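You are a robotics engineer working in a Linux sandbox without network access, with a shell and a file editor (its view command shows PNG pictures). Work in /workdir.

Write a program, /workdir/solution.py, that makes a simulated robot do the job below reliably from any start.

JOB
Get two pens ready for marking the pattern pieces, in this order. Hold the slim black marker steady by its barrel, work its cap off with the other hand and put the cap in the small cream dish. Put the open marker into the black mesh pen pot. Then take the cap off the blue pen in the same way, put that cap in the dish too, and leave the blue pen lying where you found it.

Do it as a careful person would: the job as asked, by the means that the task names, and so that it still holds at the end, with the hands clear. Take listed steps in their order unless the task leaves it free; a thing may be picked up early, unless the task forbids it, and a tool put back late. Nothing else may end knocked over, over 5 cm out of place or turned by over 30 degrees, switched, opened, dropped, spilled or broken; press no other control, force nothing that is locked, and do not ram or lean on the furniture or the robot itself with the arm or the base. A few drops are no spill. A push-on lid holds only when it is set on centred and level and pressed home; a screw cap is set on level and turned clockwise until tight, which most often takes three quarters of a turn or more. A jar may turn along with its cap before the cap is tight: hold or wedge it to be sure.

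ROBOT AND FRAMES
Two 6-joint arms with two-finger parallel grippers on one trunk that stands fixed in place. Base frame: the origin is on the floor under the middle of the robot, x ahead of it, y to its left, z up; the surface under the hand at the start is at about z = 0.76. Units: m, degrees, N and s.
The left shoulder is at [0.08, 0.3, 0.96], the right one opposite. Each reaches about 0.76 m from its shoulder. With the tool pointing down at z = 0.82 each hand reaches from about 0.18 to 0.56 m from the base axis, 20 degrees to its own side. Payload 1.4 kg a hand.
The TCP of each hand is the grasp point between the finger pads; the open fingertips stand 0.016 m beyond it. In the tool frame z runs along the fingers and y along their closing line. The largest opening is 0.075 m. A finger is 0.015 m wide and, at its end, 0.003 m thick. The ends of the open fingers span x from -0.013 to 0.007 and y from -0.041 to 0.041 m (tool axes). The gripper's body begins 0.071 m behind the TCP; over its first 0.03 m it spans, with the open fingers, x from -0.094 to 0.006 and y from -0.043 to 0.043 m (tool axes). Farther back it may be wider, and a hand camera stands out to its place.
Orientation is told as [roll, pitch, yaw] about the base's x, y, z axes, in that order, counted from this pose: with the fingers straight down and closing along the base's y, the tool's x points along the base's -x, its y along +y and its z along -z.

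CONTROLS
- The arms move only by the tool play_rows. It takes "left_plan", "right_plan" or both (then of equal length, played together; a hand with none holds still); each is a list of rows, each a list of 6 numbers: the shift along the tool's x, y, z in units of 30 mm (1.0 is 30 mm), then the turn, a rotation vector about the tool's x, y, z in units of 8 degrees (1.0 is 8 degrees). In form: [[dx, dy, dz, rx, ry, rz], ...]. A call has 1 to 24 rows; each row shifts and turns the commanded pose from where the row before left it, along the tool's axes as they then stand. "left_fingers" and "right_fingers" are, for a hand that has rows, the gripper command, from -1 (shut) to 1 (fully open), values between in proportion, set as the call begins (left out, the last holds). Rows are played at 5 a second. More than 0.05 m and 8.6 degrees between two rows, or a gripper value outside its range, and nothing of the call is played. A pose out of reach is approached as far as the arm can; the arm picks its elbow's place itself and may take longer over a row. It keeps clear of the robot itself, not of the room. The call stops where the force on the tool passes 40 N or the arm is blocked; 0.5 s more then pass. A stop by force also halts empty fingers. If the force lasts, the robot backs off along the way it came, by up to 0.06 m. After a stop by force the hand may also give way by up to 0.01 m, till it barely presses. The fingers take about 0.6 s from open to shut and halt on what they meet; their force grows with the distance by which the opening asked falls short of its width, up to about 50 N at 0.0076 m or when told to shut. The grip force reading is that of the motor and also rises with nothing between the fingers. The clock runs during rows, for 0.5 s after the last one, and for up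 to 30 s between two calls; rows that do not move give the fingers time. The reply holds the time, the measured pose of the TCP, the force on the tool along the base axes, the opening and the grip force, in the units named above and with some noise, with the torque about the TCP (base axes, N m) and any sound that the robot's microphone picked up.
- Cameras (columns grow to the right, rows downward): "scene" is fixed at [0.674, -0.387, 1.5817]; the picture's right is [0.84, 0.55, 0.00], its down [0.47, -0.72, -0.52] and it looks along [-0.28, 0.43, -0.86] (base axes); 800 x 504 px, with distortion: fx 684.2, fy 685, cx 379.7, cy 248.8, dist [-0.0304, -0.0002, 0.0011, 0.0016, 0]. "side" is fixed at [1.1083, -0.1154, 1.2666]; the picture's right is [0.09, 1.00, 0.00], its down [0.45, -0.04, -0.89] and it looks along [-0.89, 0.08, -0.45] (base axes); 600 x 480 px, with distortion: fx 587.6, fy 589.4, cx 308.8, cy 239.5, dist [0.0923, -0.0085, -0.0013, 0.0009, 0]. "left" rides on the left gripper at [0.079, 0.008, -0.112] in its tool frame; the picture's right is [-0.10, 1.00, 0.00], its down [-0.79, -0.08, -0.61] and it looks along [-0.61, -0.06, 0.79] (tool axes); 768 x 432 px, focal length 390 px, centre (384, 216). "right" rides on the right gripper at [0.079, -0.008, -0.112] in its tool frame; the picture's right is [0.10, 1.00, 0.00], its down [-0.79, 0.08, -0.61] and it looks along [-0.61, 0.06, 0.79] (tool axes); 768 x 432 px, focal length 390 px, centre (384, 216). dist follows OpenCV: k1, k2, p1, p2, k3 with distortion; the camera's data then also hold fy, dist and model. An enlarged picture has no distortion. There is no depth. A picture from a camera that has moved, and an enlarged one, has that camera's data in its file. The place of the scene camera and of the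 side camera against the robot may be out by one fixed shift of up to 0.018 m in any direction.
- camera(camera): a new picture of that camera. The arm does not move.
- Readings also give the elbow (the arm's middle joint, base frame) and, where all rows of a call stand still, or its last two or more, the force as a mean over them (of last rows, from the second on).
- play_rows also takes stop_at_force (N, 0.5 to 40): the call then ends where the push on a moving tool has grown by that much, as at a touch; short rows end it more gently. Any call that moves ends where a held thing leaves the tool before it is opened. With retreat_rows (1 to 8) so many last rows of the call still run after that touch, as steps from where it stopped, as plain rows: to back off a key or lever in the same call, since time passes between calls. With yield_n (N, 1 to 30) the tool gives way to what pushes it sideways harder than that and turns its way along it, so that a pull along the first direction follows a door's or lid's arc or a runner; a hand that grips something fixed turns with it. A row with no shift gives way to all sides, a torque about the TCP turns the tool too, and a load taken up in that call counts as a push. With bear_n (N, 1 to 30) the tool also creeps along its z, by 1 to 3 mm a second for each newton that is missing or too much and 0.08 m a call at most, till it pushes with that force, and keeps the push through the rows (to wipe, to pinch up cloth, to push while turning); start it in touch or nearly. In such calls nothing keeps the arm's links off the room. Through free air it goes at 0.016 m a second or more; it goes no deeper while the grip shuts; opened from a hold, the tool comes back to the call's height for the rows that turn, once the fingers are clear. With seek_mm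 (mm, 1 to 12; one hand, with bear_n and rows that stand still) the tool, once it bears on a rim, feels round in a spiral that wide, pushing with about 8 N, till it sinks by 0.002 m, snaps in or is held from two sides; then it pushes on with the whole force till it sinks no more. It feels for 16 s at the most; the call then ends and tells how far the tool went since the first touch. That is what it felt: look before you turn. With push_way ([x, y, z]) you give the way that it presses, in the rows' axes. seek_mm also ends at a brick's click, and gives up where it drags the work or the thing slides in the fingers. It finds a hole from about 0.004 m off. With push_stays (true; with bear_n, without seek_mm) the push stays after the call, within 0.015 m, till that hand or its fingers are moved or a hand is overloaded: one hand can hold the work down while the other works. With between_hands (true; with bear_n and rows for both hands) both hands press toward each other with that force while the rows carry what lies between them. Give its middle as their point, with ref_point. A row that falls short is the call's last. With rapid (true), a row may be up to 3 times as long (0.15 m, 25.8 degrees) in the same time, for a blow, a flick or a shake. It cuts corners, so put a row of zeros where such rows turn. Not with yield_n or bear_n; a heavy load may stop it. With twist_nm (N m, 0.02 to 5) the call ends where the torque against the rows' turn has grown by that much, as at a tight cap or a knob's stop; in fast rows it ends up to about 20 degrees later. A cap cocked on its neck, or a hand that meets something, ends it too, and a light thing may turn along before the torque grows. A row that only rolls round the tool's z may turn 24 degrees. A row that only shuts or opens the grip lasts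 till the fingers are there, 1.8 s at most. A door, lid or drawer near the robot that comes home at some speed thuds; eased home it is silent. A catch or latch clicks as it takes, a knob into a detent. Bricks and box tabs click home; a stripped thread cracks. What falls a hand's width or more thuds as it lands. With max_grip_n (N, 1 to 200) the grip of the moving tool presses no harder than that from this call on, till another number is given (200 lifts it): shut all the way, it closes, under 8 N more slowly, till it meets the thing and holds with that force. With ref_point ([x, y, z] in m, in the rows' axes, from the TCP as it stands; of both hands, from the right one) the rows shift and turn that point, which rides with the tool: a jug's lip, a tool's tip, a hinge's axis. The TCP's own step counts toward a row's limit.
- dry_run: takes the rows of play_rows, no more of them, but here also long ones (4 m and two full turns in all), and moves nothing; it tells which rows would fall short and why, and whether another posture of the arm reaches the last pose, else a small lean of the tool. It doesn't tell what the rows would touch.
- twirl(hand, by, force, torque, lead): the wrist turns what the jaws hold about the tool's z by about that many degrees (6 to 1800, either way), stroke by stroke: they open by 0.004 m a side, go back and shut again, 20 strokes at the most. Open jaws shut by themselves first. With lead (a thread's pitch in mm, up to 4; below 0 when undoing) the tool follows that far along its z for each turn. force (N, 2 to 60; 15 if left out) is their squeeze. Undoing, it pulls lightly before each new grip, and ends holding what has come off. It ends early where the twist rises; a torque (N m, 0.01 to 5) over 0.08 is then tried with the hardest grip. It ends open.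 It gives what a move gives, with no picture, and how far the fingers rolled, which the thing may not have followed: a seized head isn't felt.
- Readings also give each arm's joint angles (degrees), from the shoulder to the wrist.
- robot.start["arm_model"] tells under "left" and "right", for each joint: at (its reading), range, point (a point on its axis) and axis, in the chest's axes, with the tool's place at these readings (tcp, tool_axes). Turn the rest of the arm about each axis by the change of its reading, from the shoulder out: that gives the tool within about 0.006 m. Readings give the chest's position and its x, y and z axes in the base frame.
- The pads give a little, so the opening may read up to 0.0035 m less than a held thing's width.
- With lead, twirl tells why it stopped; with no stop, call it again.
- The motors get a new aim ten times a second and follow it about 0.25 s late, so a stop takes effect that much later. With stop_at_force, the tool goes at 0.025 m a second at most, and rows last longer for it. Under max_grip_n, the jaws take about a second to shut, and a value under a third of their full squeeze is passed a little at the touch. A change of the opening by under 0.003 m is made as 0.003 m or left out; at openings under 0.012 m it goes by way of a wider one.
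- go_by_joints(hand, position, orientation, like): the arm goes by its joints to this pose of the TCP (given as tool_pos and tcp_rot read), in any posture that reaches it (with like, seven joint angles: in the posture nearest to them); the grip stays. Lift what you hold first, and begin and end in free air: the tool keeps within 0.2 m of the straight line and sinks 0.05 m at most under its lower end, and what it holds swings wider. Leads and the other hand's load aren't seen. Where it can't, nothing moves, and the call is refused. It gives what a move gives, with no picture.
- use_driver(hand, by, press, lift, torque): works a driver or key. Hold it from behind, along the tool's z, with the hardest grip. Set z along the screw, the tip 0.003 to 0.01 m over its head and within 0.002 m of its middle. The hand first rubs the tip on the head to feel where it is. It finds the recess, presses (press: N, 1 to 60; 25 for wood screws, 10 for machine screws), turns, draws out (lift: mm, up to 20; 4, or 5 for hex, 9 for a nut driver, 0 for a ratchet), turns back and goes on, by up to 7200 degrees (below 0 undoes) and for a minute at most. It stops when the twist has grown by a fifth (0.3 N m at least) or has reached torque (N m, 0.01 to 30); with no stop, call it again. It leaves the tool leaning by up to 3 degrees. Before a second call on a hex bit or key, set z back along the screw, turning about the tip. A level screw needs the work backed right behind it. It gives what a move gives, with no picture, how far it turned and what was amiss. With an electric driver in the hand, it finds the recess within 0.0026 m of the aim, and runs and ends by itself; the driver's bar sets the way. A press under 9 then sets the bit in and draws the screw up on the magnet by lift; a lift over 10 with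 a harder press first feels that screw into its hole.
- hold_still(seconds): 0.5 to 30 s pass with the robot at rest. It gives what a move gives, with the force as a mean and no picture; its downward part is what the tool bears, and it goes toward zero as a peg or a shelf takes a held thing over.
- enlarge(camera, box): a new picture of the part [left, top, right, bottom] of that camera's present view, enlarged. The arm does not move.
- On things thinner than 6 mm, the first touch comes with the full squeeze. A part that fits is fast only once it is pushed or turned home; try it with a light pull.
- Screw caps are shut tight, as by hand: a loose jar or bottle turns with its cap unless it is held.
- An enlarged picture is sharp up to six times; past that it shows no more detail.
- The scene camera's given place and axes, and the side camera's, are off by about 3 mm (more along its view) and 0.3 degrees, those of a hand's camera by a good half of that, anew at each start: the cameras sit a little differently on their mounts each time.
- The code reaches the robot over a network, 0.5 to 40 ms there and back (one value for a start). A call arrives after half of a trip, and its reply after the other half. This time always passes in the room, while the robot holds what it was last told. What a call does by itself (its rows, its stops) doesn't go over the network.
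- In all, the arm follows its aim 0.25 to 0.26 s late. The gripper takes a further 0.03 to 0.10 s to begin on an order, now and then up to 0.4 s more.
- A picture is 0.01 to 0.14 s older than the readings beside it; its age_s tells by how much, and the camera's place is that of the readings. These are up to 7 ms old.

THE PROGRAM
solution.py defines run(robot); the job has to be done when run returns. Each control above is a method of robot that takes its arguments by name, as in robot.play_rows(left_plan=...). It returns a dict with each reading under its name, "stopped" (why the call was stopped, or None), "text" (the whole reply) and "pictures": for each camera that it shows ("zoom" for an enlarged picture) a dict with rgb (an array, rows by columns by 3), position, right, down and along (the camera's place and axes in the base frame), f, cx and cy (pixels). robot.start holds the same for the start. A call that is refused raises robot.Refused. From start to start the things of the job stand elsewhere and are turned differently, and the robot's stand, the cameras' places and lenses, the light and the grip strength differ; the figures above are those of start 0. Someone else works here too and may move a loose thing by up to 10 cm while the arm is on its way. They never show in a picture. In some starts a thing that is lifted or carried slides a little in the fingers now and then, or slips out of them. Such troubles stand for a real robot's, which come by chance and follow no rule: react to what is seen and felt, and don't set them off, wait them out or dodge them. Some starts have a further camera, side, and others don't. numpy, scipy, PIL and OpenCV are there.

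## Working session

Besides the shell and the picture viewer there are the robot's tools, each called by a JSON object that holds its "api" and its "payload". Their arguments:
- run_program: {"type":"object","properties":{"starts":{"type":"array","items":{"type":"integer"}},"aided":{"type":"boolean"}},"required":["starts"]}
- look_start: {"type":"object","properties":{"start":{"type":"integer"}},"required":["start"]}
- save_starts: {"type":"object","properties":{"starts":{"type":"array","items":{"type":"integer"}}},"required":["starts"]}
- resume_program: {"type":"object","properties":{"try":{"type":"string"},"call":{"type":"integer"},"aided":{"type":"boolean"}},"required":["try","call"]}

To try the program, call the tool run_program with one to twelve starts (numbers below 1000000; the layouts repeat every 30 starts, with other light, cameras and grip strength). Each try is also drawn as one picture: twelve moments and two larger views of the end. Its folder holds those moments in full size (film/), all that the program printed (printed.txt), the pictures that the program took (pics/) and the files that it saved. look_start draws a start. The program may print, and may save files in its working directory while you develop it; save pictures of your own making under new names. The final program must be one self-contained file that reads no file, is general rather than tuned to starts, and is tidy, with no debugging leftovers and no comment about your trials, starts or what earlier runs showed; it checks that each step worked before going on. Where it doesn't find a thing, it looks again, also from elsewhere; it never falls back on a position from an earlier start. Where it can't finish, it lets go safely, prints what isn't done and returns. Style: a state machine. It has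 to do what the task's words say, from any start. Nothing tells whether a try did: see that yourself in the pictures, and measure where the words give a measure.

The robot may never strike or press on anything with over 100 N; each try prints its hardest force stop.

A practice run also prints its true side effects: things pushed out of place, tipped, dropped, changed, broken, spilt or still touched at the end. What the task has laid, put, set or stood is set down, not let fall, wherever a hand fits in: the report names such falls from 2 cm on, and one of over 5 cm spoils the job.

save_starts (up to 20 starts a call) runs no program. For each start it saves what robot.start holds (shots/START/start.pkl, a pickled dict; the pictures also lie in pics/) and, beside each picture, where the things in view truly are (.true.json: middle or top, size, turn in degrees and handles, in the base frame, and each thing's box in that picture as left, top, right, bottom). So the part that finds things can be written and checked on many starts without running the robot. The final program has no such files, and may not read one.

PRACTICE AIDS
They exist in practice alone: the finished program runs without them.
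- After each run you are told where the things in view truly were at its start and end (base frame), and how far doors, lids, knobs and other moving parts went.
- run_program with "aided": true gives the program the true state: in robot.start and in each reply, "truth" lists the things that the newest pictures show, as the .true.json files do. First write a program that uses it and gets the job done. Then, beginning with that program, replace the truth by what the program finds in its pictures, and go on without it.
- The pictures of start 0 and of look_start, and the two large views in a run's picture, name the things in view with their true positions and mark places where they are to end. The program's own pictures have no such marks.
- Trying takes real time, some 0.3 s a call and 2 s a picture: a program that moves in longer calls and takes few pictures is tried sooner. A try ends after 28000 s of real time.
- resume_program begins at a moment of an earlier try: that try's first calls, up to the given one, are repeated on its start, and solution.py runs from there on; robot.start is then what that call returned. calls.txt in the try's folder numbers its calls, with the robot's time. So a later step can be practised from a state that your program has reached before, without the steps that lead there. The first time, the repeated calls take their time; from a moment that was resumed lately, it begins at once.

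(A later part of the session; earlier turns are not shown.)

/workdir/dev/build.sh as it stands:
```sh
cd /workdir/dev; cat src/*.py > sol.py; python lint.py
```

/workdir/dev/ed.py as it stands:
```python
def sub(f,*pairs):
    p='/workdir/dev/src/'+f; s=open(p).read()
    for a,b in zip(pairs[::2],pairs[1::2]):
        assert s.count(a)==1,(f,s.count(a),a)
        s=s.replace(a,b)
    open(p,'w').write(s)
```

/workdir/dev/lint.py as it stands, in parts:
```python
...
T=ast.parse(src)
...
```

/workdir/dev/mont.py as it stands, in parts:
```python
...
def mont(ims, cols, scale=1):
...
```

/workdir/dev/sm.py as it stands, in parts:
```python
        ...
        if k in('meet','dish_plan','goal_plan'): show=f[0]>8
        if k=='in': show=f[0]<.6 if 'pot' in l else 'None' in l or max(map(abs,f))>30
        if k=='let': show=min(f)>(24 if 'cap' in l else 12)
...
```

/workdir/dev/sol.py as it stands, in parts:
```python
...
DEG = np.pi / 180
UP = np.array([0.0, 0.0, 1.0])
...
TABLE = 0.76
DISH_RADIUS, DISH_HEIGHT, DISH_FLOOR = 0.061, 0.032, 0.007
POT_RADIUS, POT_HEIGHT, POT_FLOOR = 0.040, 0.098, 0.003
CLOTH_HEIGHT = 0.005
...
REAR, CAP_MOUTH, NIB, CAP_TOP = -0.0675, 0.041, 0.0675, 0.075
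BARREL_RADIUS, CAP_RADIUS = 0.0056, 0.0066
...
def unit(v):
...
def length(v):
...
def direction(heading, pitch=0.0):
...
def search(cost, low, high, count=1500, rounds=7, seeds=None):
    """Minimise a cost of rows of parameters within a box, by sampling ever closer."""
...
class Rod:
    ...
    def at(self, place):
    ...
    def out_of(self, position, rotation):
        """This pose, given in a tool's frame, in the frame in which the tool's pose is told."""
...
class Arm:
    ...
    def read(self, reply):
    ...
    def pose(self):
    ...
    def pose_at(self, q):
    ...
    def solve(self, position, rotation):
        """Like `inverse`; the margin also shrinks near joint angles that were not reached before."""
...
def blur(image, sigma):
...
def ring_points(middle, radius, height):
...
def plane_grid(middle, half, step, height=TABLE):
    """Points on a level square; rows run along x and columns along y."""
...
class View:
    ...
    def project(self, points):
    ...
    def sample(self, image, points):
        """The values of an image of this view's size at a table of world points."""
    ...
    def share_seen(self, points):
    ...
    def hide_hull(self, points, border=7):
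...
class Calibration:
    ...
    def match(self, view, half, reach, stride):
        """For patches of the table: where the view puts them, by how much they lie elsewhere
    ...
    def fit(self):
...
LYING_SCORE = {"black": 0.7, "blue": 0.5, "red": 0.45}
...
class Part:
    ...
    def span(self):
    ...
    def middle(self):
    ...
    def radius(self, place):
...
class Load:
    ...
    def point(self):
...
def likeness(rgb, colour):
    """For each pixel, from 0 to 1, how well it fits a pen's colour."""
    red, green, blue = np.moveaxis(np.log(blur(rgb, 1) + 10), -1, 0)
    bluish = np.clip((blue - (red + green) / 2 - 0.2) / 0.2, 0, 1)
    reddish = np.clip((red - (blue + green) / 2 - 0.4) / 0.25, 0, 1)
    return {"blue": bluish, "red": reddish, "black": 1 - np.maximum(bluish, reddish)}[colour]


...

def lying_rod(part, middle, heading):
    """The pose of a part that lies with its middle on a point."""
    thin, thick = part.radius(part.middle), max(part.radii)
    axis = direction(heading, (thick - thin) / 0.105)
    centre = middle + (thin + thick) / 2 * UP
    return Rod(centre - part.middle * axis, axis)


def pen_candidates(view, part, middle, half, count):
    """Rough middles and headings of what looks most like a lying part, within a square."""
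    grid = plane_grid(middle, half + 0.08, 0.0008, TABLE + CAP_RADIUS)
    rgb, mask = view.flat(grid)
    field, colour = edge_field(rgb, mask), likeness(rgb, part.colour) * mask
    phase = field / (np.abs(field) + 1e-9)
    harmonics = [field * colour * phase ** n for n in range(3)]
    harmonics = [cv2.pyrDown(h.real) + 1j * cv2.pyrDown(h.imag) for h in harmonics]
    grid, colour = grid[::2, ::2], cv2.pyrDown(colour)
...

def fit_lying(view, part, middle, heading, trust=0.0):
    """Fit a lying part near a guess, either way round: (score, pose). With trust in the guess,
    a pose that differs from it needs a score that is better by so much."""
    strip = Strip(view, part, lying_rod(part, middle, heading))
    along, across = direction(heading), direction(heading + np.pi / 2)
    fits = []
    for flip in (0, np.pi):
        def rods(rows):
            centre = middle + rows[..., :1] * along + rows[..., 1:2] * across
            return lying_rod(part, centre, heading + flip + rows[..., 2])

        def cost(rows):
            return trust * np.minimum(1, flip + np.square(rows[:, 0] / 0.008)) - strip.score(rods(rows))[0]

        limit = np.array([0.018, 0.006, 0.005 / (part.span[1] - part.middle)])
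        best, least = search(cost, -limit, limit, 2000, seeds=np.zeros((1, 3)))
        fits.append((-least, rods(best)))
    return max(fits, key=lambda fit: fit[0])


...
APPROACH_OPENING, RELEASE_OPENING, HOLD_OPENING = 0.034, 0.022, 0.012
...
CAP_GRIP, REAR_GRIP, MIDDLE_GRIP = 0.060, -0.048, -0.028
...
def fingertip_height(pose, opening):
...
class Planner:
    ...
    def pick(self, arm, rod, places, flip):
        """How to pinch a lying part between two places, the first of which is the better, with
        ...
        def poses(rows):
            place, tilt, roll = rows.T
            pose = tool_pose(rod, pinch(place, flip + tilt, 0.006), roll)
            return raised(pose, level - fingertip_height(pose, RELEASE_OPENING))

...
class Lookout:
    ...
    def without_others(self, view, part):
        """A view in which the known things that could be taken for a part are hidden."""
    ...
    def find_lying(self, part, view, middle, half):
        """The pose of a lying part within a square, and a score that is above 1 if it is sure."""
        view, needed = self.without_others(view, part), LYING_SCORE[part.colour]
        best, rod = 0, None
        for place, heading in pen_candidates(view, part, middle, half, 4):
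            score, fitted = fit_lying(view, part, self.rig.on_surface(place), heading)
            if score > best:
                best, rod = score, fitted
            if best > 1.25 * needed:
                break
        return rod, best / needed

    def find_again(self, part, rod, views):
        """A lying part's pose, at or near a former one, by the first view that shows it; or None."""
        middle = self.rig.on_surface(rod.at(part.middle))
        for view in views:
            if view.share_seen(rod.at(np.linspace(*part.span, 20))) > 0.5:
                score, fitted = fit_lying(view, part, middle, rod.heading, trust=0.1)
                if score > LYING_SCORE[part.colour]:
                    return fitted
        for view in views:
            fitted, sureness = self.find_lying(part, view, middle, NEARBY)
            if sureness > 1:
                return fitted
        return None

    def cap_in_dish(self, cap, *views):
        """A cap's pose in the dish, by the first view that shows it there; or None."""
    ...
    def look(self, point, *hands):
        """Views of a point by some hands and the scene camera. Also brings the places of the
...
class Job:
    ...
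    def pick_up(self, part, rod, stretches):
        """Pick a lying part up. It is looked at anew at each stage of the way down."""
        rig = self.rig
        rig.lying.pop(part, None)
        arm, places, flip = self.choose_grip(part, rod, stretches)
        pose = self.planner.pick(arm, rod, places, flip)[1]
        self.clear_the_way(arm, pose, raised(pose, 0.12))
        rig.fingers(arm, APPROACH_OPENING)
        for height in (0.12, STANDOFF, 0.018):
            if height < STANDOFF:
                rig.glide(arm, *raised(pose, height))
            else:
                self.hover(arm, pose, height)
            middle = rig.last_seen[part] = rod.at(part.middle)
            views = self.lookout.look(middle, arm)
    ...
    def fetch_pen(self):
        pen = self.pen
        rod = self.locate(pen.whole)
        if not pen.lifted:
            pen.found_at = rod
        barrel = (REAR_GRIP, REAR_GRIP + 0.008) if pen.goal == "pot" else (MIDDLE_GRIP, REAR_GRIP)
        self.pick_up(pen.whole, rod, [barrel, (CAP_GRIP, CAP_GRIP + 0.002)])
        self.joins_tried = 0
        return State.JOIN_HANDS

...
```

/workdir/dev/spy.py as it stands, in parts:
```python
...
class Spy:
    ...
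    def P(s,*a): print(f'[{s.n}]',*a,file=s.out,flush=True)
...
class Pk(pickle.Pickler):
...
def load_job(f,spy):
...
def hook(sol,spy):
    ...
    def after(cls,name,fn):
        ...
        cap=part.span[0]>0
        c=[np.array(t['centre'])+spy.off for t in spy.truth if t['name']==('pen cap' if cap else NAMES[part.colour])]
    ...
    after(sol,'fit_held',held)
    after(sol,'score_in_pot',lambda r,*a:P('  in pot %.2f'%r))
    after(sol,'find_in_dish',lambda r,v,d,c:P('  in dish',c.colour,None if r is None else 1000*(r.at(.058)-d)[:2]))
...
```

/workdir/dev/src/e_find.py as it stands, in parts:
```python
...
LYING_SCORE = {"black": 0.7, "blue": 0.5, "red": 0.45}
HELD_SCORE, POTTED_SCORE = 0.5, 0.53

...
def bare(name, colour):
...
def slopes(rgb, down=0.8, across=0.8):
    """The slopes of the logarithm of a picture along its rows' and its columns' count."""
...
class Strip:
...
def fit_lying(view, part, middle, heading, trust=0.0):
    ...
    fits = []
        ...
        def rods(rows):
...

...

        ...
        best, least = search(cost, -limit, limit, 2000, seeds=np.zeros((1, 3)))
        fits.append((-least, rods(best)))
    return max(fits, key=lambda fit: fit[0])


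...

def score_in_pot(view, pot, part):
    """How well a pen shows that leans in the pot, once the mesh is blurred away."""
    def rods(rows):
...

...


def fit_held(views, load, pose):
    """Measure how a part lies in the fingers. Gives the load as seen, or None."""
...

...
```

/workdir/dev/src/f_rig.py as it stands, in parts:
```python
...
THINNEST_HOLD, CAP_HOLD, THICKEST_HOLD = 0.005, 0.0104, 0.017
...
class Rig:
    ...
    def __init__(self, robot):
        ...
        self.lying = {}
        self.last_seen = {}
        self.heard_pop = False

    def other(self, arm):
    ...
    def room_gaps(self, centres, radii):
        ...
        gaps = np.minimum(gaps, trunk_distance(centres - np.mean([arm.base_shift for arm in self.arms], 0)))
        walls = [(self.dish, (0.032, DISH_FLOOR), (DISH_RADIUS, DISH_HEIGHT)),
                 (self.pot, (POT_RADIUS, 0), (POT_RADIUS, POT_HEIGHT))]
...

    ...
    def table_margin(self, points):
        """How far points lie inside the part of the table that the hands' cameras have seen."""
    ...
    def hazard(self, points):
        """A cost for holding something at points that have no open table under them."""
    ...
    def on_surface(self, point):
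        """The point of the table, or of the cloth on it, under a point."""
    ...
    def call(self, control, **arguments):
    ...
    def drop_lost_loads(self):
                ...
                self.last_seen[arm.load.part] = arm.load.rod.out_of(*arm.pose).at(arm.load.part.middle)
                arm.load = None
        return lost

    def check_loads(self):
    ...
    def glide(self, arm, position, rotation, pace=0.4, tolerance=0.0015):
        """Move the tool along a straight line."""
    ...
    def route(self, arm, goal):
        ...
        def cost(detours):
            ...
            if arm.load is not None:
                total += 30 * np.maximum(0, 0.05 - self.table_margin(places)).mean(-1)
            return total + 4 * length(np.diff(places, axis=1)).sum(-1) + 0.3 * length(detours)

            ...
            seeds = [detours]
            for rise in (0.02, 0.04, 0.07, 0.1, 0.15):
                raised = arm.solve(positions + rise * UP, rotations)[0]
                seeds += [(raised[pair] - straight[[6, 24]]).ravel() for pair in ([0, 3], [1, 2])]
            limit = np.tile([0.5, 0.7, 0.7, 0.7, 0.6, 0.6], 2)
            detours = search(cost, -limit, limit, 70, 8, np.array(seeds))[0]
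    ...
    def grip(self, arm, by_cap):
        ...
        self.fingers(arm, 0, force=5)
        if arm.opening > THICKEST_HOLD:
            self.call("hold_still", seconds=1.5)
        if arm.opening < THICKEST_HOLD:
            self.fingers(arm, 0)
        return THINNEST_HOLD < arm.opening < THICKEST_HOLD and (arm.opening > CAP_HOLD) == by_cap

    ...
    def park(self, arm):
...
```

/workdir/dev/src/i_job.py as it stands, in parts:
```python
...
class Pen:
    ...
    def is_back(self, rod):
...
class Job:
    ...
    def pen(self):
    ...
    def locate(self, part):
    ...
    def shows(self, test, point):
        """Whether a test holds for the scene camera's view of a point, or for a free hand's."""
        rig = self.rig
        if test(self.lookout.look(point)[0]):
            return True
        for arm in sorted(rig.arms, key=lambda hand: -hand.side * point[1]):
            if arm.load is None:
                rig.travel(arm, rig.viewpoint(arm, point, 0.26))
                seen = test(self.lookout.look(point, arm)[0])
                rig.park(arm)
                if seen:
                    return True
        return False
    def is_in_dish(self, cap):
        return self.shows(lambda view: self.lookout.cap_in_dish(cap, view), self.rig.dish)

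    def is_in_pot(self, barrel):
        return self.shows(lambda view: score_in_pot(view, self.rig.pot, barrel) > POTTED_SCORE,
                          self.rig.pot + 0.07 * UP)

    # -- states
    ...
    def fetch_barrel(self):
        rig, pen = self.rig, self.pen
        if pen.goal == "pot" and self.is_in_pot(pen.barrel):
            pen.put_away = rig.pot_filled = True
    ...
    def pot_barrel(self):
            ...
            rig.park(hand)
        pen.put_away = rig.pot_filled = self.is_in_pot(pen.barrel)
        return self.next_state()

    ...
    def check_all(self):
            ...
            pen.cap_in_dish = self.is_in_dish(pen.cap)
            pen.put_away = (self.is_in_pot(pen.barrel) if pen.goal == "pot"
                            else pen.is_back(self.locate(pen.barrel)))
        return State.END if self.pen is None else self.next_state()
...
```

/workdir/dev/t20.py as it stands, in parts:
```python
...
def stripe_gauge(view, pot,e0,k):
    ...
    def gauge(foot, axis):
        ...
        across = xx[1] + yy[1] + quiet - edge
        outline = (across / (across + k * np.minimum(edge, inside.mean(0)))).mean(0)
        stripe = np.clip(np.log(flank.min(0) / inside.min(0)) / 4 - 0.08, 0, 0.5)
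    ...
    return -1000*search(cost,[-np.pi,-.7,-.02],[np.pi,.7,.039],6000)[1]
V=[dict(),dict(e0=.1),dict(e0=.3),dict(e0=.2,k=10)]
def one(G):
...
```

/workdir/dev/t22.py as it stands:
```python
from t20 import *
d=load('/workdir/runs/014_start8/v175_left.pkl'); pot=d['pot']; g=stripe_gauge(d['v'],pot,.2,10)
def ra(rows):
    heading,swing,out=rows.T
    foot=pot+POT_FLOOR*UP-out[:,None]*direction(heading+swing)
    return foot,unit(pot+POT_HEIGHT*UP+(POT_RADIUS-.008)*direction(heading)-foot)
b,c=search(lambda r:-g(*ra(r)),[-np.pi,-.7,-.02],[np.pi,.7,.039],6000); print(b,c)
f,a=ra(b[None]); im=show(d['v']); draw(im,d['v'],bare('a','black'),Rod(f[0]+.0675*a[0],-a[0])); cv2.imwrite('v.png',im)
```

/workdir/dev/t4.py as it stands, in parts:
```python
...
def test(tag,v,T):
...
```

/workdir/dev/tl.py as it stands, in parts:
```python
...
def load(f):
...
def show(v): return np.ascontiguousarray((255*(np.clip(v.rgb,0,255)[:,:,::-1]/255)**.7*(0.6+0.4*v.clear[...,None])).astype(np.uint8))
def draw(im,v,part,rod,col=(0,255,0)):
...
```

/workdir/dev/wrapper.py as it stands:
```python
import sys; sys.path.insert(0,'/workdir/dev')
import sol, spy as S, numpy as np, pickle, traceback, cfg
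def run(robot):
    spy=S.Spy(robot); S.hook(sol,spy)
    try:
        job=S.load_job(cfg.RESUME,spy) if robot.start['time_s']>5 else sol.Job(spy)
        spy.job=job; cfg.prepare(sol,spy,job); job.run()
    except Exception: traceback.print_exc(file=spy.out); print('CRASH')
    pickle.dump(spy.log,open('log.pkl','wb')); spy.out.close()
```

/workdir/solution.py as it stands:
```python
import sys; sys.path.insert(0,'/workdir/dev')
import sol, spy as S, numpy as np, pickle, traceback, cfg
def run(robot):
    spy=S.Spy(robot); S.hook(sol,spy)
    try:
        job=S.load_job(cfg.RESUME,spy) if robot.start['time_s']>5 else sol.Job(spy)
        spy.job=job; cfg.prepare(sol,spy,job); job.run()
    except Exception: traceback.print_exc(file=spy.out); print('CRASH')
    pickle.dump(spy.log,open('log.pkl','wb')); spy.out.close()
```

View /workdir/dev/v.png

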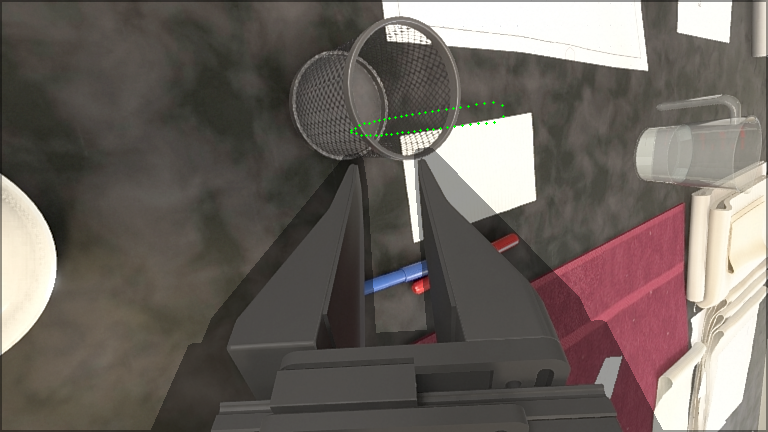

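```bash
cd /workdir/dev; python - <<'E'
s=open('t20.py').read()
s=s.replace("outline = (across / (across + k * np.minimum(edge, inside.mean(0)))).mean(0)","outline = np.sqrt((across / (across + k * np.minimum(edge, inside.mean(0)))).prod(0))")
s=s.replace("V=[dict(),dict(e0=.1),dict(e0=.3),dict(e0=.2,k=10)]","V=[dict(e0=.2,k=10),dict(e0=.25,k=6),dict(e0=.3,k=6)]")
open('t20.py','w').write(s)
E
python t20.py; python t22.py
```

```text
0 1 pos [ 2.1  2.2  2.4  2.8  8.   9.6  9.9 10.3 10.4 11. ] 23.1 62 neg [5.  5.3 5.3 7.  8.9] 67
0 2 pos [11.5 13.1 14.  14.7 17.2 18.8 18.9 19.  19.  19. ] 19.0 18 neg [2.4 2.5 2.9 3.  3.9] 17
0 3 pos [11.6 16.9 18.  21.  22.2 22.4 25.2 26.  26.3 34.7] 22.4 11 neg [ 1.7  1.8  2.3  2.9 11.9] 17
1 1 pos [ 2.3  2.4  2.5  3.   9.4 10.5 11.3 11.3 11.5 12. ] 25.3 62 neg [ 6.   6.6  6.7  8.3 10.2] 67
1 2 pos [13.5 14.8 15.3 16.  19.  20.2 20.3 20.3 20.3 20.4] 20.4 18 neg [2.2 2.6 2.6 2.7 4.2] 17
1 3 pos [13.  19.  20.8 22.7 24.2 24.3 27.8 29.3 29.5 37.7] 24.3 11 neg [ 1.5  2.   2.2  2.6 13.4] 17
2 1 pos [ 2.   2.   2.2  2.5  6.6  8.9  9.5  9.6 10.  10.2] 23.0 62 neg [3.9 4.2 5.  6.2 8. ] 67
2 2 pos [11.3 13.1 14.1 14.7 17.  18.8 18.8 18.9 19.  19. ] 19.0 18 neg [0.8 1.  1.2 2.1 2.7] 17
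2 3 pos [ 8.8 17.1 17.9 20.7 20.7 21.7 22.2 25.5 25.6 34.4] 21.7 11 neg [ 0.1  0.3  0.7  0.8 10.4] 17
[-1.4 -0.7 -0. ] -0.011847994691638214
```

```bash
cd /workdir/dev; cat > e1.py <<'E'
from ed import sub
s=open('src/e_find.py').read()
a=s.index('def score_in_pot'); b=s.index('def fit_held')
new='''def stripe_gauge(view, pot):
    """A function that tells, for pens that stand in the pot, how great a length of each shows in
    a view: by its two edges, and as a smooth stripe across the mesh."""
    scale = view.focal / length(pot + POT_HEIGHT * UP - view.position)
    down, right = slopes(view.rgb, *[max(0.6, 0.0003 * scale)] * 2)
    tensor = blur(np.stack([right * right, down * down, right * down], -1).sum(2), 0.001 * scale)
    quiet = np.median(tensor[..., :2]) + 1e-6
    rings = [view.project(ring_points(pot, POT_RADIUS - 0.002, height)) for height in (0.005, POT_HEIGHT - 0.002)]
    clear = cv2.polylines(view.clear.copy(), np.round(rings).astype(np.int32), True, 0, int(0.005 * scale) + 1)
    layers = np.dstack([tensor, clear])

    def gauge(foot, axis):
        points = foot + np.arange(0.03, NIB - REAR, 0.005)[:, None] * axis
        rays = unit(view.position - points)
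        side = np.cross(rays, axis)
        depth = TABLE + POT_HEIGHT - points[..., 2]
        at_rim = points + rays * (depth / rays[..., 2])[..., None]
        in_sight = (depth < 0) | (length((at_rim - pot)[..., :2]) < POT_RADIUS - 0.004)
        x, y = np.moveaxis(unit(view.project(points + 0.001 * axis) - view.project(points)), -1, 0)
        xx, yy, xy, seen = np.moveaxis([[view.sample(layers, points + way * offset * unit(side)) for way in (-1, 1)]
                                        for offset in (0.0025, BARREL_RADIUS, 0.009)], -1, 0)
        inside, edge, flank = quiet + np.abs(xx * x * x + yy * y * y + 2 * xy * x * y)
        across = np.abs(xx[1] + yy[1] + quiet - edge)
        outline = np.sqrt((across / (across + 10 * np.minimum(edge, inside.mean(0)))).prod(0))
        stripe = np.clip(np.log(flank.min(0) / inside.min(0)) / 4 - 0.08, 0, 0.5)
        return (0.005 * length(side) * in_sight * seen.min((0, 1)) * (outline + stripe - 0.2)).sum(-1)

    return gauge


def length_in_pot(views, pot):
    """How great a length shows, in all views together, of a pen that leans in the pot."""
    gauges = [stripe_gauge(view, pot) for view in views]

    def cost(rows):
        heading, swing, out = rows.T[..., None]
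        foot = pot + POT_FLOOR * UP - out[..., None] * direction(heading + swing)
        rest = pot + POT_HEIGHT * UP + (POT_RADIUS - 0.008) * direction(heading)
        return -sum(gauge(foot, unit(rest - foot)) for gauge in gauges)

    return -search(cost, [-np.pi, -0.7, -0.02], [np.pi, 0.7, 0.039], 6000)[1]


'''
open('src/e_find.py','w').write(s[:a]+new+s[b:])
sub('e_find.py',"HELD_SCORE, POTTED_SCORE = 0.5, 0.53","HELD_SCORE = 0.5")
sub('i_job.py','''        """Whether a test holds for the scene camera's view of a point, or for a free hand's."""
        rig = self.rig
        if test(self.lookout.look(point)[0]):
            return True
''','''        """Whether a test holds for the scene camera's view of a point, or once the free hands'
        views are added."""
        rig, views = self.rig, self.lookout.look(point)
        if test(views):
            return True
''','''                seen = test(self.lookout.look(point, arm)[0])
                rig.park(arm)
                if seen:
''','''                views.append(self.lookout.look(point, arm)[0])
                rig.park(arm)
                if test(views):
''','''lambda view: self.lookout.cap_in_dish(cap, view)''','''lambda views: self.lookout.cap_in_dish(cap, *views)''',
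'''        return self.shows(lambda view: score_in_pot(view, self.rig.pot, barrel) > POTTED_SCORE,
                          self.rig.pot + 0.07 * UP)
''','''        """Less proof is asked for where the marker was let go inside the pot."""
        needed = 0.008 if self.rig.pot_filled else 0.0125
        return self.shows(lambda views: length_in_pot(views, self.rig.pot) > needed, self.rig.pot + 0.07 * UP)
''',"def is_in_pot(self, barrel):","def is_in_pot(self):",
'"pot" and self.is_in_pot(pen.barrel):','"pot" and self.is_in_pot():',
"= self.is_in_pot(pen.barrel)\n","= self.is_in_pot()\n",
'''            pen.put_away = (self.is_in_pot(pen.barrel) if pen.goal == "pot"
                            else pen.is_back(self.locate(pen.barrel)))''','''            pen.put_away = self.is_in_pot() if pen.goal == "pot" else pen.is_back(self.locate(pen.barrel))''')
s=open('spy.py').read()
s=s.replace("after(sol,'score_in_pot',lambda r,*a:P('  in pot %.2f'%r))","after(sol,'length_in_pot',lambda r,*a:P('  in pot %.1f'%(1000*r)))")
open('spy.py','w').write(s)
s=open('sm.py').read().replace("f[0]<.6 if 'pot'","f[0]<13 if 'pot'"); open('sm.py','w').write(s)
E
python e1.py; sh build.sh; cp cfg.py cfg_faults.py; grep -n "==\|meet\|option\|grip" ../runs/016_start40/dbg.txt | sed -n '/\[229\]/,/\[292\]/p'; sed -n '255,262p' ../runs/016_start40/calls.txt | cut -c1-100
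```

```text
74:[229] == FETCH_PEN 347s
76:[230]   option right -0.028 [-0.9  0.   0.3] 8.6
77:[230]   grip right (-0.028, -0.048) 3
83:[256] == JOIN_HANDS 381s
85:[258]   meet 4.5 [ 64.  62.  65.  51. -62.  -2.] [379.  57. 835.] [-0.9  0.  -0.5]
90:[260] == RECOVER 391s
91:[266] == FETCH_PEN 396s
93:[267]   option right -0.028 [-0.9  0.   0.3] 8.5
94:[267]   option right 0.060 [-0.9  0.   0.3] 17.2
95:[267]   option left -0.043 [-0.8 -0.   0.6] 13.5
96:[267]   grip right (-0.028, -0.048) 3
102:[288] == JOIN_HANDS 432s
104:[290]   meet 4.6 [ 64.  58.  72.  40. -61.  -8.] [380.  61. 834.] [-0.9  0.  -0.4]
107:[292] == RECOVER 441s
255 375.5 s play_rows
256 378.0 s play_rows
257 378.9 s play_rows
258 380.6 s play_rows
259 380.6 s enlarge
260 380.7 s enlarge
261 387.9 s play_rows
262 388.8 s play_rows
```

```bash
cd /workdir/dev; cat > cfg.py <<'E'
RESUME='/workdir/runs/016_start40/job256.pkl'
def prepare(sol,spy,job): pass
E
```

```text
(no output)
```

{"api": "resume_program", "payload": {"try": "016_start40", "call": 258, "aided": true}}

```text
start 40: the program ran to its end; ended at 505 s after 77 calls; force stops 0; side effects: none; picture: runs/017_start40/film.png
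truly, at the start (base frame, m): pattern marker middle [0.433, 0.097, 0.766], turned -90.0 degrees; button dish middle [0.33, -0.096, 0.776], turned 125.0 degrees; pen pot middle [0.52, 0.009, 0.809], turned -43.0 degrees; blue fabric pen middle [0.567, -0.143, 0.766], turned -90.0 degrees; pen cap middle [0.375, 0.095, 0.766], turned -90.0 degrees; pattern weight middle [0.64, 0.285, 0.775], turned -90.0 degrees; pen cap middle [0.625, -0.145, 0.766], turned -90.0 degrees; red fabric pen middle [0.687, -0.159, 0.766], turned -83.0 degrees; pattern weight middle [0.715, 0.287, 0.775], turned -70.0 degrees; pen cap middle [0.745, -0.155, 0.766], turned -83.0 degrees; pocket welt piece middle [0.72, -0.07, 0.761], its own corners [[0.63, -0.02, 0.76], [0.63, -0.12, 0.76], [0.81, -0.12, 0.761], [0.81, -0.02, 0.76]], 100% lying open; pattern weight middle [0.79, 0.283, 0.775], turned -50.0 degrees
truly, at the end (base frame, m): pattern marker middle [0.525, -0.001, 0.82], turned -152.0 degrees; button dish middle [0.329, -0.095, 0.776], turned 124.0 degrees; pen pot middle [0.52, 0.009, 0.809], turned -42.0 degrees; blue fabric pen middle [0.57, -0.133, 0.765], turned -93.0 degrees; pen cap middle [0.328, -0.116, 0.773], turned -49.0 degrees; pen cap middle [0.329, -0.086, 0.773], turned -79.0 degrees; pattern weight middle [0.64, 0.285, 0.775], turned -90.0 degrees; red fabric pen middle [0.687, -0.159, 0.766], turned -83.0 degrees; pattern weight middle [0.715, 0.287, 0.775], turned -70.0 degrees; pen cap middle [0.745, -0.155, 0.766], turned -83.0 degrees; pocket welt piece middle [0.72, -0.07, 0.761], its own corners [[0.63, -0.02, 0.76], [0.63, -0.12, 0.76], [0.81, -0.12, 0.761], [0.81, -0.02, 0.76]], 100% lying open; pattern weight middle [0.79, 0.283, 0.775],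 turned -50.0 degrees
The job is done.
```

```bash
cd /workdir; printf 'def run(robot):\n    robot.hold_still(seconds=1)\n' > solution.py; sed -n '262,266p' runs/016_start40/calls.txt; ls runs/016_start40 | grep -v "^v\|^job\|^big"
```

```text
262 388.8 s play_rows
263 389.9 s play_rows
264 390.6 s go_by_joints
265 392.1 s hold_still
266 393.3 s play_rows
calls.txt
dbg.txt
film
film.png
log.pkl
pics
printed.txt
solution.py
```

{"api": "resume_program", "payload": {"try": "016_start40", "call": 266}}

```text
start 40: the program ran to its end; ended at 395 s after 1 calls; force stops 0; side effects: blue pen was dropped, not set down; picture: runs/018_start40/film.png
truly, at the start (base frame, m): pattern marker middle [0.433, 0.097, 0.766], turned -90.0 degrees; button dish middle [0.33, -0.096, 0.776], turned 125.0 degrees; pen pot middle [0.52, 0.009, 0.809], turned -43.0 degrees; blue fabric pen middle [0.567, -0.143, 0.766], turned -90.0 degrees; pen cap middle [0.375, 0.095, 0.766], turned -90.0 degrees; pattern weight middle [0.64, 0.285, 0.775], turned -90.0 degrees; pen cap middle [0.625, -0.145, 0.766], turned -90.0 degrees; red fabric pen middle [0.687, -0.159, 0.766], turned -83.0 degrees; pattern weight middle [0.715, 0.287, 0.775], turned -70.0 degrees; pen cap middle [0.745, -0.155, 0.766], turned -83.0 degrees; pocket welt piece middle [0.72, -0.07, 0.761], its own corners [[0.63, -0.02, 0.76], [0.63, -0.12, 0.76], [0.81, -0.12, 0.761], [0.81, -0.02, 0.76]], 100% lying open; pattern weight middle [0.79, 0.283, 0.775], turned -50.0 degrees
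truly, at the end (base frame, m): pattern marker middle [0.525, -0.001, 0.82], turned -152.0 degrees; button dish middle [0.33, -0.096, 0.776], turned 125.0 degrees; pen pot middle [0.52, 0.009, 0.809], turned -42.0 degrees; blue fabric pen middle [0.53, -0.142, 0.766], turned -80.0 degrees; pen cap middle [0.588, -0.134, 0.766], turned -80.0 degrees; red fabric pen middle [0.687, -0.159, 0.766], turned -83.0 degrees; pen cap middle [0.33, -0.086, 0.773], turned -78.0 degrees; pocket welt piece middle [0.72, -0.07, 0.761], its own corners [[0.63, -0.02, 0.76], [0.63, -0.12, 0.76], [0.81, -0.12, 0.761], [0.81, -0.02, 0.76]], 100% lying open; pen cap middle [0.745, -0.155, 0.766], turned -83.0 degrees; pattern weight middle [0.64, 0.285, 0.775], turned -90.0 degrees; pattern weight middle [0.715, 0.287, 0.775], turned -70.0 degrees; pattern weight middle [0.79, 0.283, 0.775], turned -50.0 degrees
```

```bash
cd /workdir/dev; cp wrapper.py ../solution.py; cat > t23.py <<'E'
from tl import *
import re,sys
ims=[]
for run in sorted(glob.glob('/workdir/runs/'+sys.argv[1])):
    seen=[]
    for l in open(run+'/dbg.txt'):
        m=re.match(r"\[(\d+)\]\s+find (.*black.*) (\d\.\d+) \[(.*)\]",l)
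        if m and float(m[3])>.97:
            e=np.array(m[4].split(),float)/1000
            if length(e[:2])>.05:
                f=glob.glob(run+'/v%03d_*'%int(m[1]))[0]; d=load(f)
                T=[t['w'] for t in d['truth'] if t['name']==('pen cap' if 'cap' in m[2] else 'pattern marker')]
                T.sort(key=lambda c:c[0]); p=T[0]-e
                if any(length(p-q)<.03 for q in seen): continue
                seen.append(p); v=d['v']
                if v.share_seen(p[None])<.5 or 'again' in l:
                    f=glob.glob(run+'/v%03d_*'%(int(m[1])-1))[0]; v=load(f)['v']
                im=v.sample(show(v),plane_grid(p,.1,.0008,TABLE+.006))[:250,:250].copy(); cv2.circle(im,(125,125),2,(0,255,0),-1)
                cv2.putText(im,f[23:-4]+' '+m[3]+m[2][-4:],(2,15),0,.5,(0,255,255),1); ims.append(im)
cv2.imwrite('v.png',mont(ims[:12],6,1))
E
python t23.py '01[46]_*'
```

```text
(no output)
```

View /workdir/dev/v.png

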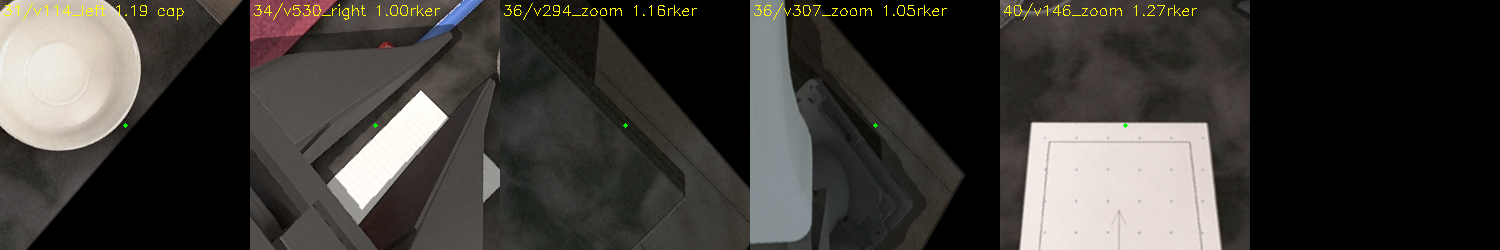

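```bash
cd /workdir/dev; python sv.py 2 0.8 16:31 114 204 16:34 173 59; grep "^\[\(11[0-9]\|13[0-9]\|14[0-9]\)\]" ../runs/016_start31/dbg.txt | cut -c1-120; grep "^\[\([4-6][0-9]\)\]" ../runs/016_start34/dbg.txt | cut -c1-120
```

```text
[110]   find black marker's cap 0.81 [  54.5 -190.1   -0.6]
[111]   find black marker's cap 0.86 [ -58.  -167.6   -0.6]
[114]   find black marker's cap 1.19 [ -49.9 -233.2   -0.6]
[117]   let go open black marker ends z [16.4  6.4]
[132]   in dish black None
[138]   in dish black None
[140]   find black marker's cap 1.61 [ 1.4 -0.8 -0.6]
[140]   option right 0.058 [ 0.9 -0.  -0.3] 0.3
[140]   grip right (0.057999999999999996, 0.06) 0
[146]   again black marker's cap [-0.4 -0.1]
[44]   again black marker [ 2.4 -2.5]
[49]   again black marker [-0.6  1. ]
[58]   again black marker [0.4 0.6]
[66]   shut left 0.022 tips 2.6 shift [ 0.1 -0.2 -0.1]
[67] PRINT Setback in FETCH_PEN: the fingers missed the black marker
[67] == RECOVER 105s
```

View /workdir/dev/v.png

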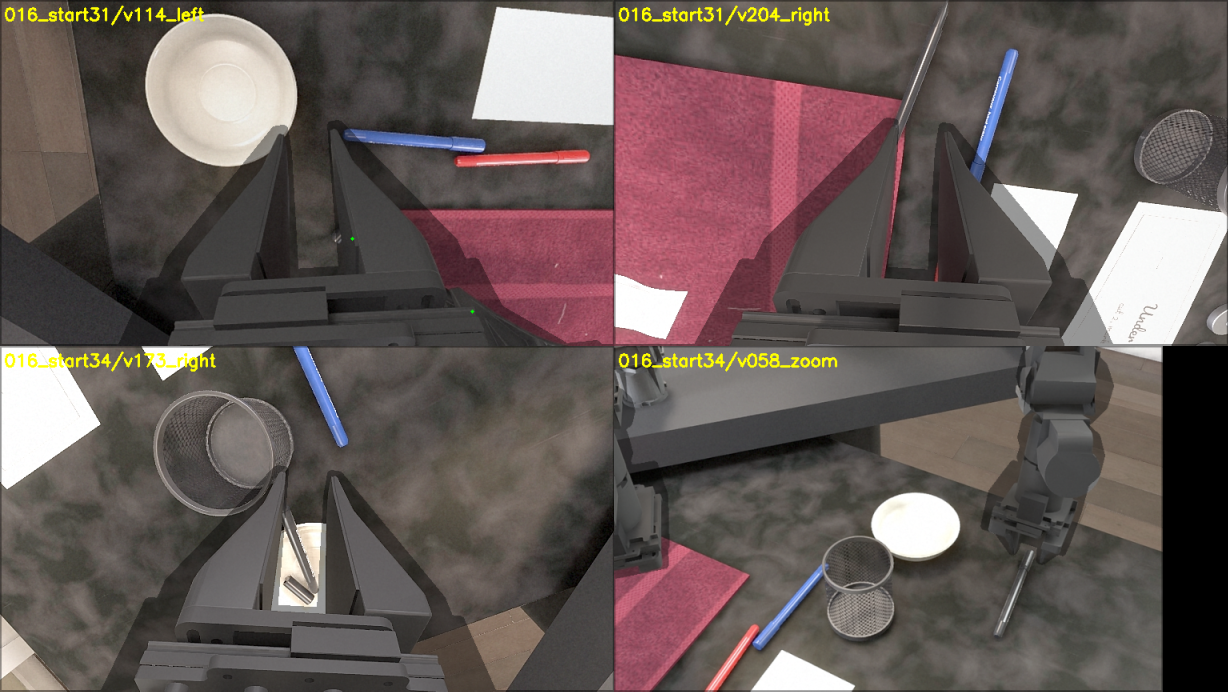

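```bash
cd /workdir/dev; cat > t24.py <<'E'
import pickle,glob
L=pickle.load(open('/workdir/runs/016_start34/log.pkl','rb'))
for n,name,k,r in L:
    if 59<=n<=67 or 95<=n<=100: print(n,name,{a:b for a,b in k.items() if 'plan' not in a},r.get('time_s'),r.get('left_tool_pos'),r.get('left_gripper_width'),r.get('left_grasp_force'),r.get('left_wrist_force'))
out=[]
for f in sorted(glob.glob('/workdir/runs/01[3-7]*/log.pkl')):
    L=pickle.load(open(f,'rb'))
    for i,(n,name,k,r) in enumerate(L):
        if k.get('max_grip_n')==5:
            h='left' if 'left_plan' in k else 'right'; w=[x[3][h+'_gripper_width'] for x in L[i:i+2]]
            if w[0]>.017: out.append((f[14:-8],n,w))
print(out)
E
python t24.py
```

```text
59 play_rows {'max_grip_n': 200, 'left_fingers': -0.33333333333333337} 91.8 [0.4702, 0.1528, 0.7996] 0.0253 0.1 [-2.6, 0.8, 1.5]
60 play_rows {} 93.2 [0.4695, 0.1531, 0.7839] 0.0253 0.1 [0.7, 0.3, 5.5]
61 play_rows {} 93.9 [0.4694, 0.153, 0.7836] 0.0253 0.0 [-0.8, 1.1, 5.7]
62 play_rows {} 94.6 [0.4696, 0.1536, 0.7835] 0.0253 0.3 [-1.8, 0.7, 6.4]
63 play_rows {} 95.3 [0.4698, 0.1539, 0.7833] 0.0253 0.1 [0.8, 0.1, 7.0]
64 play_rows {} 96.0 [0.4698, 0.1542, 0.7832] 0.0253 0.1 [-0.9, 0.5, 8.4]
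65 play_rows {'max_grip_n': 5, 'left_fingers': -1.0} 101.7 [0.4699, 0.1539, 0.7831] 0.022 2.9 [-2.0, -0.5, 9.0]
66 hold_still {'seconds': 1.5} 103.8 [0.4699, 0.154, 0.7831] 0.022 3.3 [-1.5, 0.5, 8.9]
67 play_rows {'max_grip_n': 200, 'left_fingers': -0.41333333333333333} 104.7 [0.4699, 0.154, 0.7831] 0.022 3.0 [-0.3, 0.3, 7.6]
95 play_rows {} 137.2 [0.4712, 0.1521, 0.7836] 0.0253 0.6 [-0.4, 0.7, 6.9]
96 play_rows {} 137.9 [0.4713, 0.1518, 0.7833] 0.0253 0.2 [-0.6, 0.0, 7.1]
97 play_rows {} 138.6 [0.4707, 0.1507, 0.7832] 0.0253 0.0 [-0.5, -0.1, 7.6]
98 play_rows {'max_grip_n': 5, 'left_fingers': -1.0} 144.3 [0.471, 0.1507, 0.7833] 0.0172 2.8 [-1.5, 0.4, 8.6]
99 hold_still {'seconds': 1.5} 146.3 [0.4716, 0.1506, 0.7833] 0.0123 8.6 [-2.8, 1.9, 7.4]
100 play_rows {'max_grip_n': 200, 'left_fingers': -1.0} 147.2 [0.4718, 0.1505, 0.7833] 0.0116 45.4 [-2.2, 1.5, 7.9]
[('016_start34', 65, [0.022, 0.022]), ('016_start34', 98, [0.0172, 0.0123])]
```

```bash
cd /workdir/dev; cat > e1.py <<'E'
from ed import sub
sub('f_rig.py',
'''        if arm.opening > THICKEST_HOLD:
            self.call("hold_still", seconds=1.5)
''','''        if arm.opening > THICKEST_HOLD:
            # The fingertips may be dragging on the table.
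            self.glide(arm, arm.pose[0] + 0.001 * UP, arm.pose[1], tolerance=0.003)
            self.call("hold_still", seconds=3)
''',
'''                total += 30 * np.maximum(0, 0.05 - self.table_margin(places)).mean(-1)
''','''                rod = arm.load.rod.out_of(*arm.pose_at(q))
                held = np.array([rod.at(place) for place in np.linspace(*arm.load.part.span, 3)])
                total += (self.hazard(held) + 15 * (held[..., 2] - TABLE)).max(0).mean(-1)
''',
'''            for rise in (0.02, 0.04, 0.07, 0.1, 0.15):
                raised = arm.solve(positions + rise * UP, rotations)[0]
                seeds += [(raised[pair] - straight[[6, 24]]).ravel() for pair in ([0, 3], [1, 2])]
''','''            shifts = [rise * UP for rise in (0.02, 0.04, 0.07, 0.1, 0.15)]
            shifts += [aside * direction(heading) + 0.015 * UP
                       for aside in (0.05, 0.1) for heading in np.arange(8) * 45 * DEG]
            for shift in shifts:
                shifted = arm.solve(positions + shift, rotations)[0]
                seeds += [(shifted[pair] - straight[[6, 24]]).ravel() for pair in ([0, 3], [1, 2])]
''')
sub('e_find.py',
'''    return {"blue": bluish, "red": reddish, "black": 1 - np.maximum(bluish, reddish)}[colour]''',
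'''    pale = np.clip((cv2.erode(green, np.ones((7, 7))) - np.log(150)) / 0.2, 0, 1)
    return {"blue": bluish, "red": reddish, "black": 1 - np.max([bluish, reddish, pale], 0)}[colour]''',
'''def lying_rod(part, middle, heading):
    """The pose of a part that lies with its middle on a point."""
    thin, thick = part.radius(part.middle), max(part.radii)
    axis = direction(heading, (thick - thin) / 0.105)
    centre = middle + (thin + thick) / 2 * UP
''','''def propped(middle, heading, dish):
    """The height of the middle, and the pitch, of a pen that has fallen onto the dish."""
    places = np.linspace(REAR, NIB, 40)
    points = middle[..., None, :] + places[:, None] * direction(heading)[..., None, :]
    ground = np.interp(length((points - dish)[..., :2]), [DISH_FOOT, DISH_RADIUS - 0.004, DISH_RADIUS],
                       [DISH_FLOOR, DISH_HEIGHT, DISH_HEIGHT], right=0)
    rear, front = (index.ravel() for index in np.mgrid[:20, 20:40])
    slope = (ground[..., front] - ground[..., rear]) / (places[front] - places[rear])
    height = ground[..., rear] - slope * places[rear]
    return height.max(-1), np.arctan(np.take_along_axis(slope, height.argmax(-1)[..., None], -1)[..., 0])


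def lying_rod(part, middle, heading, dish=None):
    """The pose of a part that lies with its middle on a point or, above it, on the dish."""
    thin, thick = part.radius(part.middle), max(part.radii)
    rise, pitch = (0, (thick - thin) / 0.105) if dish is None else propped(middle, heading, dish)
    axis = direction(heading, pitch)
    centre = middle + np.multiply.outer(rise + (thin + thick) / 2, UP)
''',
'''def fit_lying(view, part, middle, heading, trust=0.0):''','''def fit_lying(view, part, middle, heading, dish=None, trust=0.0):''',
"lying_rod(part, middle, heading))\n","lying_rod(part, middle, heading, dish))\n",
"heading + flip + rows[..., 2])","heading + flip + rows[..., 2], dish)",
'''        limit = np.array([0.018, 0.006, 0.005 / (part.span[1] - part.middle)])
        best, least = search(cost, -limit, limit, 2000, seeds=np.zeros((1, 3)))
''','''        best, least = search(cost, -limit, limit, 2000 * widen ** 2, seeds=np.zeros((1, 3)))
''',
'''    fits = []
    for flip''','''    widen = 1 if trust or dish is None else 2
    limit = np.array([0.018, 0.006 * widen, 0.005 * widen ** 1.5 / (part.span[1] - part.middle)])
    fits = []
    for flip''')
sub('a_head.py',"DISH_RADIUS, DISH_HEIGHT, DISH_FLOOR = 0.061, 0.032, 0.007","DISH_RADIUS, DISH_HEIGHT, DISH_FOOT, DISH_FLOOR = 0.061, 0.032, 0.032, 0.007")
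sub('f_rig.py',"(0.032, DISH_FLOOR)","(DISH_FOOT, DISH_FLOOR)")
sub('h_look.py',
'''        view, needed = self.without_others(view, part), LYING_SCORE[part.colour]
        best, rod = 0, None
        for place, heading in pen_candidates(view, part, middle, half, 4):
            score, fitted = fit_lying(view, part, self.rig.on_surface(place), heading)
            if score > best:
                best, rod = score, fitted
            if best > 1.25 * needed:
                break
        return rod, best / needed
''','''        rig, view, needed = self.rig, self.without_others(view, part), LYING_SCORE[part.colour]
        best, rod = 0, None
        for place, heading in pen_candidates(view, part, middle, half, 4):
            if rig.calibration is not None and rig.table_margin(place) < -0.01:
                continue
            fits = [fit_lying(view, part, rig.on_surface(place), heading)]
            higher = view.ground(view.project(place), TABLE + DISH_HEIGHT)
            if part in rig.fallen and part.span[0] == REAR and length(higher - rig.dish) < 0.12:
                score, fitted = fit_lying(view, part, rig.on_surface(higher), heading, rig.dish)
                fits.append((score + 0.05 * is_propped(fitted), fitted))
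            best, rod = max([(best, rod)] + fits, key=lambda fit: fit[0])
            if best > 1.25 * needed:
                break
        return rod, best / needed
''',
'''        middle = self.rig.on_surface(rod.at(part.middle))
''','''        middle = self.rig.on_surface(rod.at(part.middle))
        dish = self.rig.dish if is_propped(rod) else None
''',"rod.heading, trust=0.1)","rod.heading, dish, trust=0.1)")
sub('e_find.py','''def pen_candidates(''','''def is_propped(rod):
    return rod.origin[2] > TABLE + CLOTH_HEIGHT + 0.009


def pen_candidates(''')
sub('f_rig.py',"        self.last_seen = {}\n","        self.last_seen = {}\n        self.fallen = set()\n",
"                arm.load = None\n        return lost","                arm.load = None\n        self.fallen.update(lost)\n        return lost")
sub('g_plan.py',"return raised(pose, level - fingertip_height(pose, RELEASE_OPENING))",
"tips = np.maximum(level, rod.at(place)[..., 2] - 0.009)\n            return raised(pose, tips - fingertip_height(pose, RELEASE_OPENING))")
sub('i_job.py','''        self.pick_up(pen.whole, rod, [barrel, (CAP_GRIP, CAP_GRIP + 0.002)])''','''        self.pick_up(pen.whole, rod, [barrel, (CAP_GRIP, CAP_GRIP + 0.002)])''',
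'''        rig.lying.pop(part, None)
''','''        rig.lying.pop(part, None)
        if is_propped(rod):
            stretches = stretches + [(0, REAR + 0.008), (0, 0.03)]
''')
E
python e1.py; sh build.sh; cat > t25.py <<'E'
from tl import *
import sol,spy as S
class Sp: pass
job=S.load_job('/workdir/runs/016_start34/job210.pkl',Sp()); pen=job.pens[0]; rig=job.rig; rig.fallen={pen.barrel}
ims=[]
for n in (165,170,173,174,178,233,238):
    f=glob.glob('/workdir/runs/016_start34/v%03d*'%n)[0]; d=load(f); t=time.time()
    rod,s=job.lookout.find_lying(pen.barrel,d['v'],rig.last_seen[pen.barrel],.18)
    T=[t['w'] for t in d['truth'] if t['name']=='pattern marker']
    print(f[-12:],'%.2f'%s,1000*(T[0]-rod.origin),rod.axis*10,'%.1fs'%(time.time()-t))
    if n==165: first=rod
    r=job.lookout.find_again(pen.barrel,first,[d['v']]); print('   again',None if r is None else 1000*(T[0]-r.origin))
for arm in rig.arms:
  for st in [(REAR_GRIP, REAR_GRIP + 0.008),(0, REAR + 0.008), (0, 0.03)]:
    print(arm.name,st,[round(job.planner.pick(arm,first,st,fl)[0],1) for fl in (0,np.pi)])
E
ls ../runs/016_start34/job2*; python t25.py
```

```text
../runs/016_start34/job204.pkl
../runs/016_start34/job210.pkl
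../runs/016_start34/job264.pkl
../runs/016_start34/job270.pkl
165_zoom.pkl 0.96 [20.8  7.8 27.4] [ 2.6 -9.7  0. ] 2.6s
   again None
170_over.pkl 0.97 [ 1.6 -1.4  0.2] [ 4.7 -8.3  2.9] 2.7s
   again None
73_right.pkl 0.88 [-0.6  5.8 -1.8] [ 5.  -8.1  3.1] 4.2s
   again None
174_zoom.pkl 0.98 [-0.5  2.4 -0.8] [ 4.7 -8.3  3. ] 2.8s
   again None
178_left.pkl 0.98 [-6.3  0.8 -1.7] [ 4.8 -8.2  3.1] 3.1s
   again None
33_right.pkl 0.89 [-12.1   6.1  27.4] [ 6. -8.  0.] 4.3s
   again None
238_left.pkl 0.99 [1.5 1.3 0.1] [ 5.  -8.2  2.9] 3.8s
   again None
left (-0.048, -0.04) [np.float64(1090.3), np.float64(0.1)]
left (0, -0.059500000000000004) [np.float64(938.2), np.float64(2.1)]
left (0, 0.03) [np.float64(1648.0), np.float64(8.9)]
right (-0.048, -0.04) [np.float64(1.1), np.float64(18.4)]
right (0, -0.059500000000000004) [np.float64(2.5), np.float64(21.8)]
right (0, 0.03) [np.float64(11.5), np.float64(11.3)]
```

```bash
cd /workdir/dev; cat > e1.py <<'E'
from ed import sub
sub('h_look.py','''                score, fitted = fit_lying(view, part, rig.on_surface(higher), heading, rig.dish)
                fits.append((score + 0.05 * is_propped(fitted), fitted))
''','''                fits.append(fit_lying(view, part, rig.on_surface(higher), heading, rig.dish))
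''')
sub('e_find.py',"fits.append((-least, rods(best)))","fits.append((PROPPED_CREDIT * is_propped(rods(best)) - least, rods(best)))",
"HELD_SCORE = 0.5\n","HELD_SCORE = 0.5\n# What the dish's rim and shadows take from the score of a pen that lies across it.\nPROPPED_CREDIT = 0.14\n")
E
python e1.py; sh build.sh; python t25.py | grep -v "^left\|^right"; cat > t26.py <<'E'
from tl import *
from multiprocessing import Pool
def one(f):
    d=load(f); v=d['v']
    if d['dish'] is None or any(a['load'] for a in d['arms'].values()) or v.share_seen(ring_points(d['dish'],.06,.03))<.7: return None
    v.hide_hull(np.vstack([ring_points(d['pot'], POT_RADIUS, 0), ring_points(d['pot'],.06,.125)]))
    part=bare('a','black'); best=0
    for p,h in pen_candidates(v,part,d['dish'],.09,3):
        hi=v.ground(v.project(p),TABLE+DISH_HEIGHT); s,r=fit_lying(v,part,np.r_[hi[:2],TABLE],h,d['dish'])
        if is_propped(r): best=max(best,s)
    return round(best/.7,2),f[14:]
if __name__=='__main__':
    F=sorted(glob.glob('/workdir/runs/014*/v*.pkl'))[::7]
    R=sorted(r for r in Pool(2).map(one,F) if r); print(len(R),R[-6:])
E
python t26.py
```

```text
165_zoom.pkl 1.05 [ 2.   2.1 -0. ] [ 4.8 -8.3  2.9] 3.5s
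   again [ 1.6 -1.2  0.1]
170_over.pkl 1.10 [ 1.5 -1.4  0.2] [ 4.7 -8.3  2.9] 2.7s
   again [-0.1  2.  -0.8]
73_right.pkl 1.01 [-0.6  5.9 -1.8] [ 5.  -8.1  3.1] 4.1s
   again [-0.6  5.7 -1.7]
174_zoom.pkl 1.11 [-0.4  2.5 -0.8] [ 4.7 -8.3  3. ] 3.1s
   again [1.9 1.6 0.1]
178_left.pkl 1.11 [-6.3  0.8 -1.7] [ 4.8 -8.2  3.1] 4.0s
   again [2.2 2.1 0.1]
33_right.pkl 1.01 [-5.6 13.2 -4. ] [ 4.8 -8.1  3.4] 4.7s
   again [-5.3 12.8 -4. ]
238_left.pkl 1.12 [1.5 1.3 0.1] [ 5.  -8.2  2.9] 3.8s
   again [1.6 1.1 0.1]
37 [(np.float64(0.8), '014_start15/v207_zoom.pkl'), (np.float64(0.81), '014_start16/v133_zoom.pkl'), (np.float64(0.81), '014_start18/v036_zoom.pkl'), (np.float64(0.81), '014_start18/v129_zoom.pkl'), (np.float64(0.93), '014_start17/v134_zoom.pkl'), (np.float64(1.24), '014_start11/v128_zoom.pkl')]
```

```bash
cd /workdir/dev; cat > t27.py <<'E'
from tl import *
ims=[]
for f in('014_start11/v128_zoom.pkl','014_start17/v134_zoom.pkl'):
    d=load('/workdir/runs/'+f); v=d['v']
    v.hide_hull(np.vstack([ring_points(d['pot'], POT_RADIUS, 0), ring_points(d['pot'],.06,.125)])); im=show(v)
    part=bare('a','black')
    for p,h in pen_candidates(v,part,d['dish'],.09,3):
        hi=v.ground(v.project(p),TABLE+DISH_HEIGHT); s,r=fit_lying(v,part,np.r_[hi[:2],TABLE],h,d['dish'])
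        if is_propped(r) and s>.6: draw(im,v,part,r)
    ims.append(im)
cv2.imwrite('v.png',mont(ims,2,.7))
E
python t27.py
```

```text
(no output)
```

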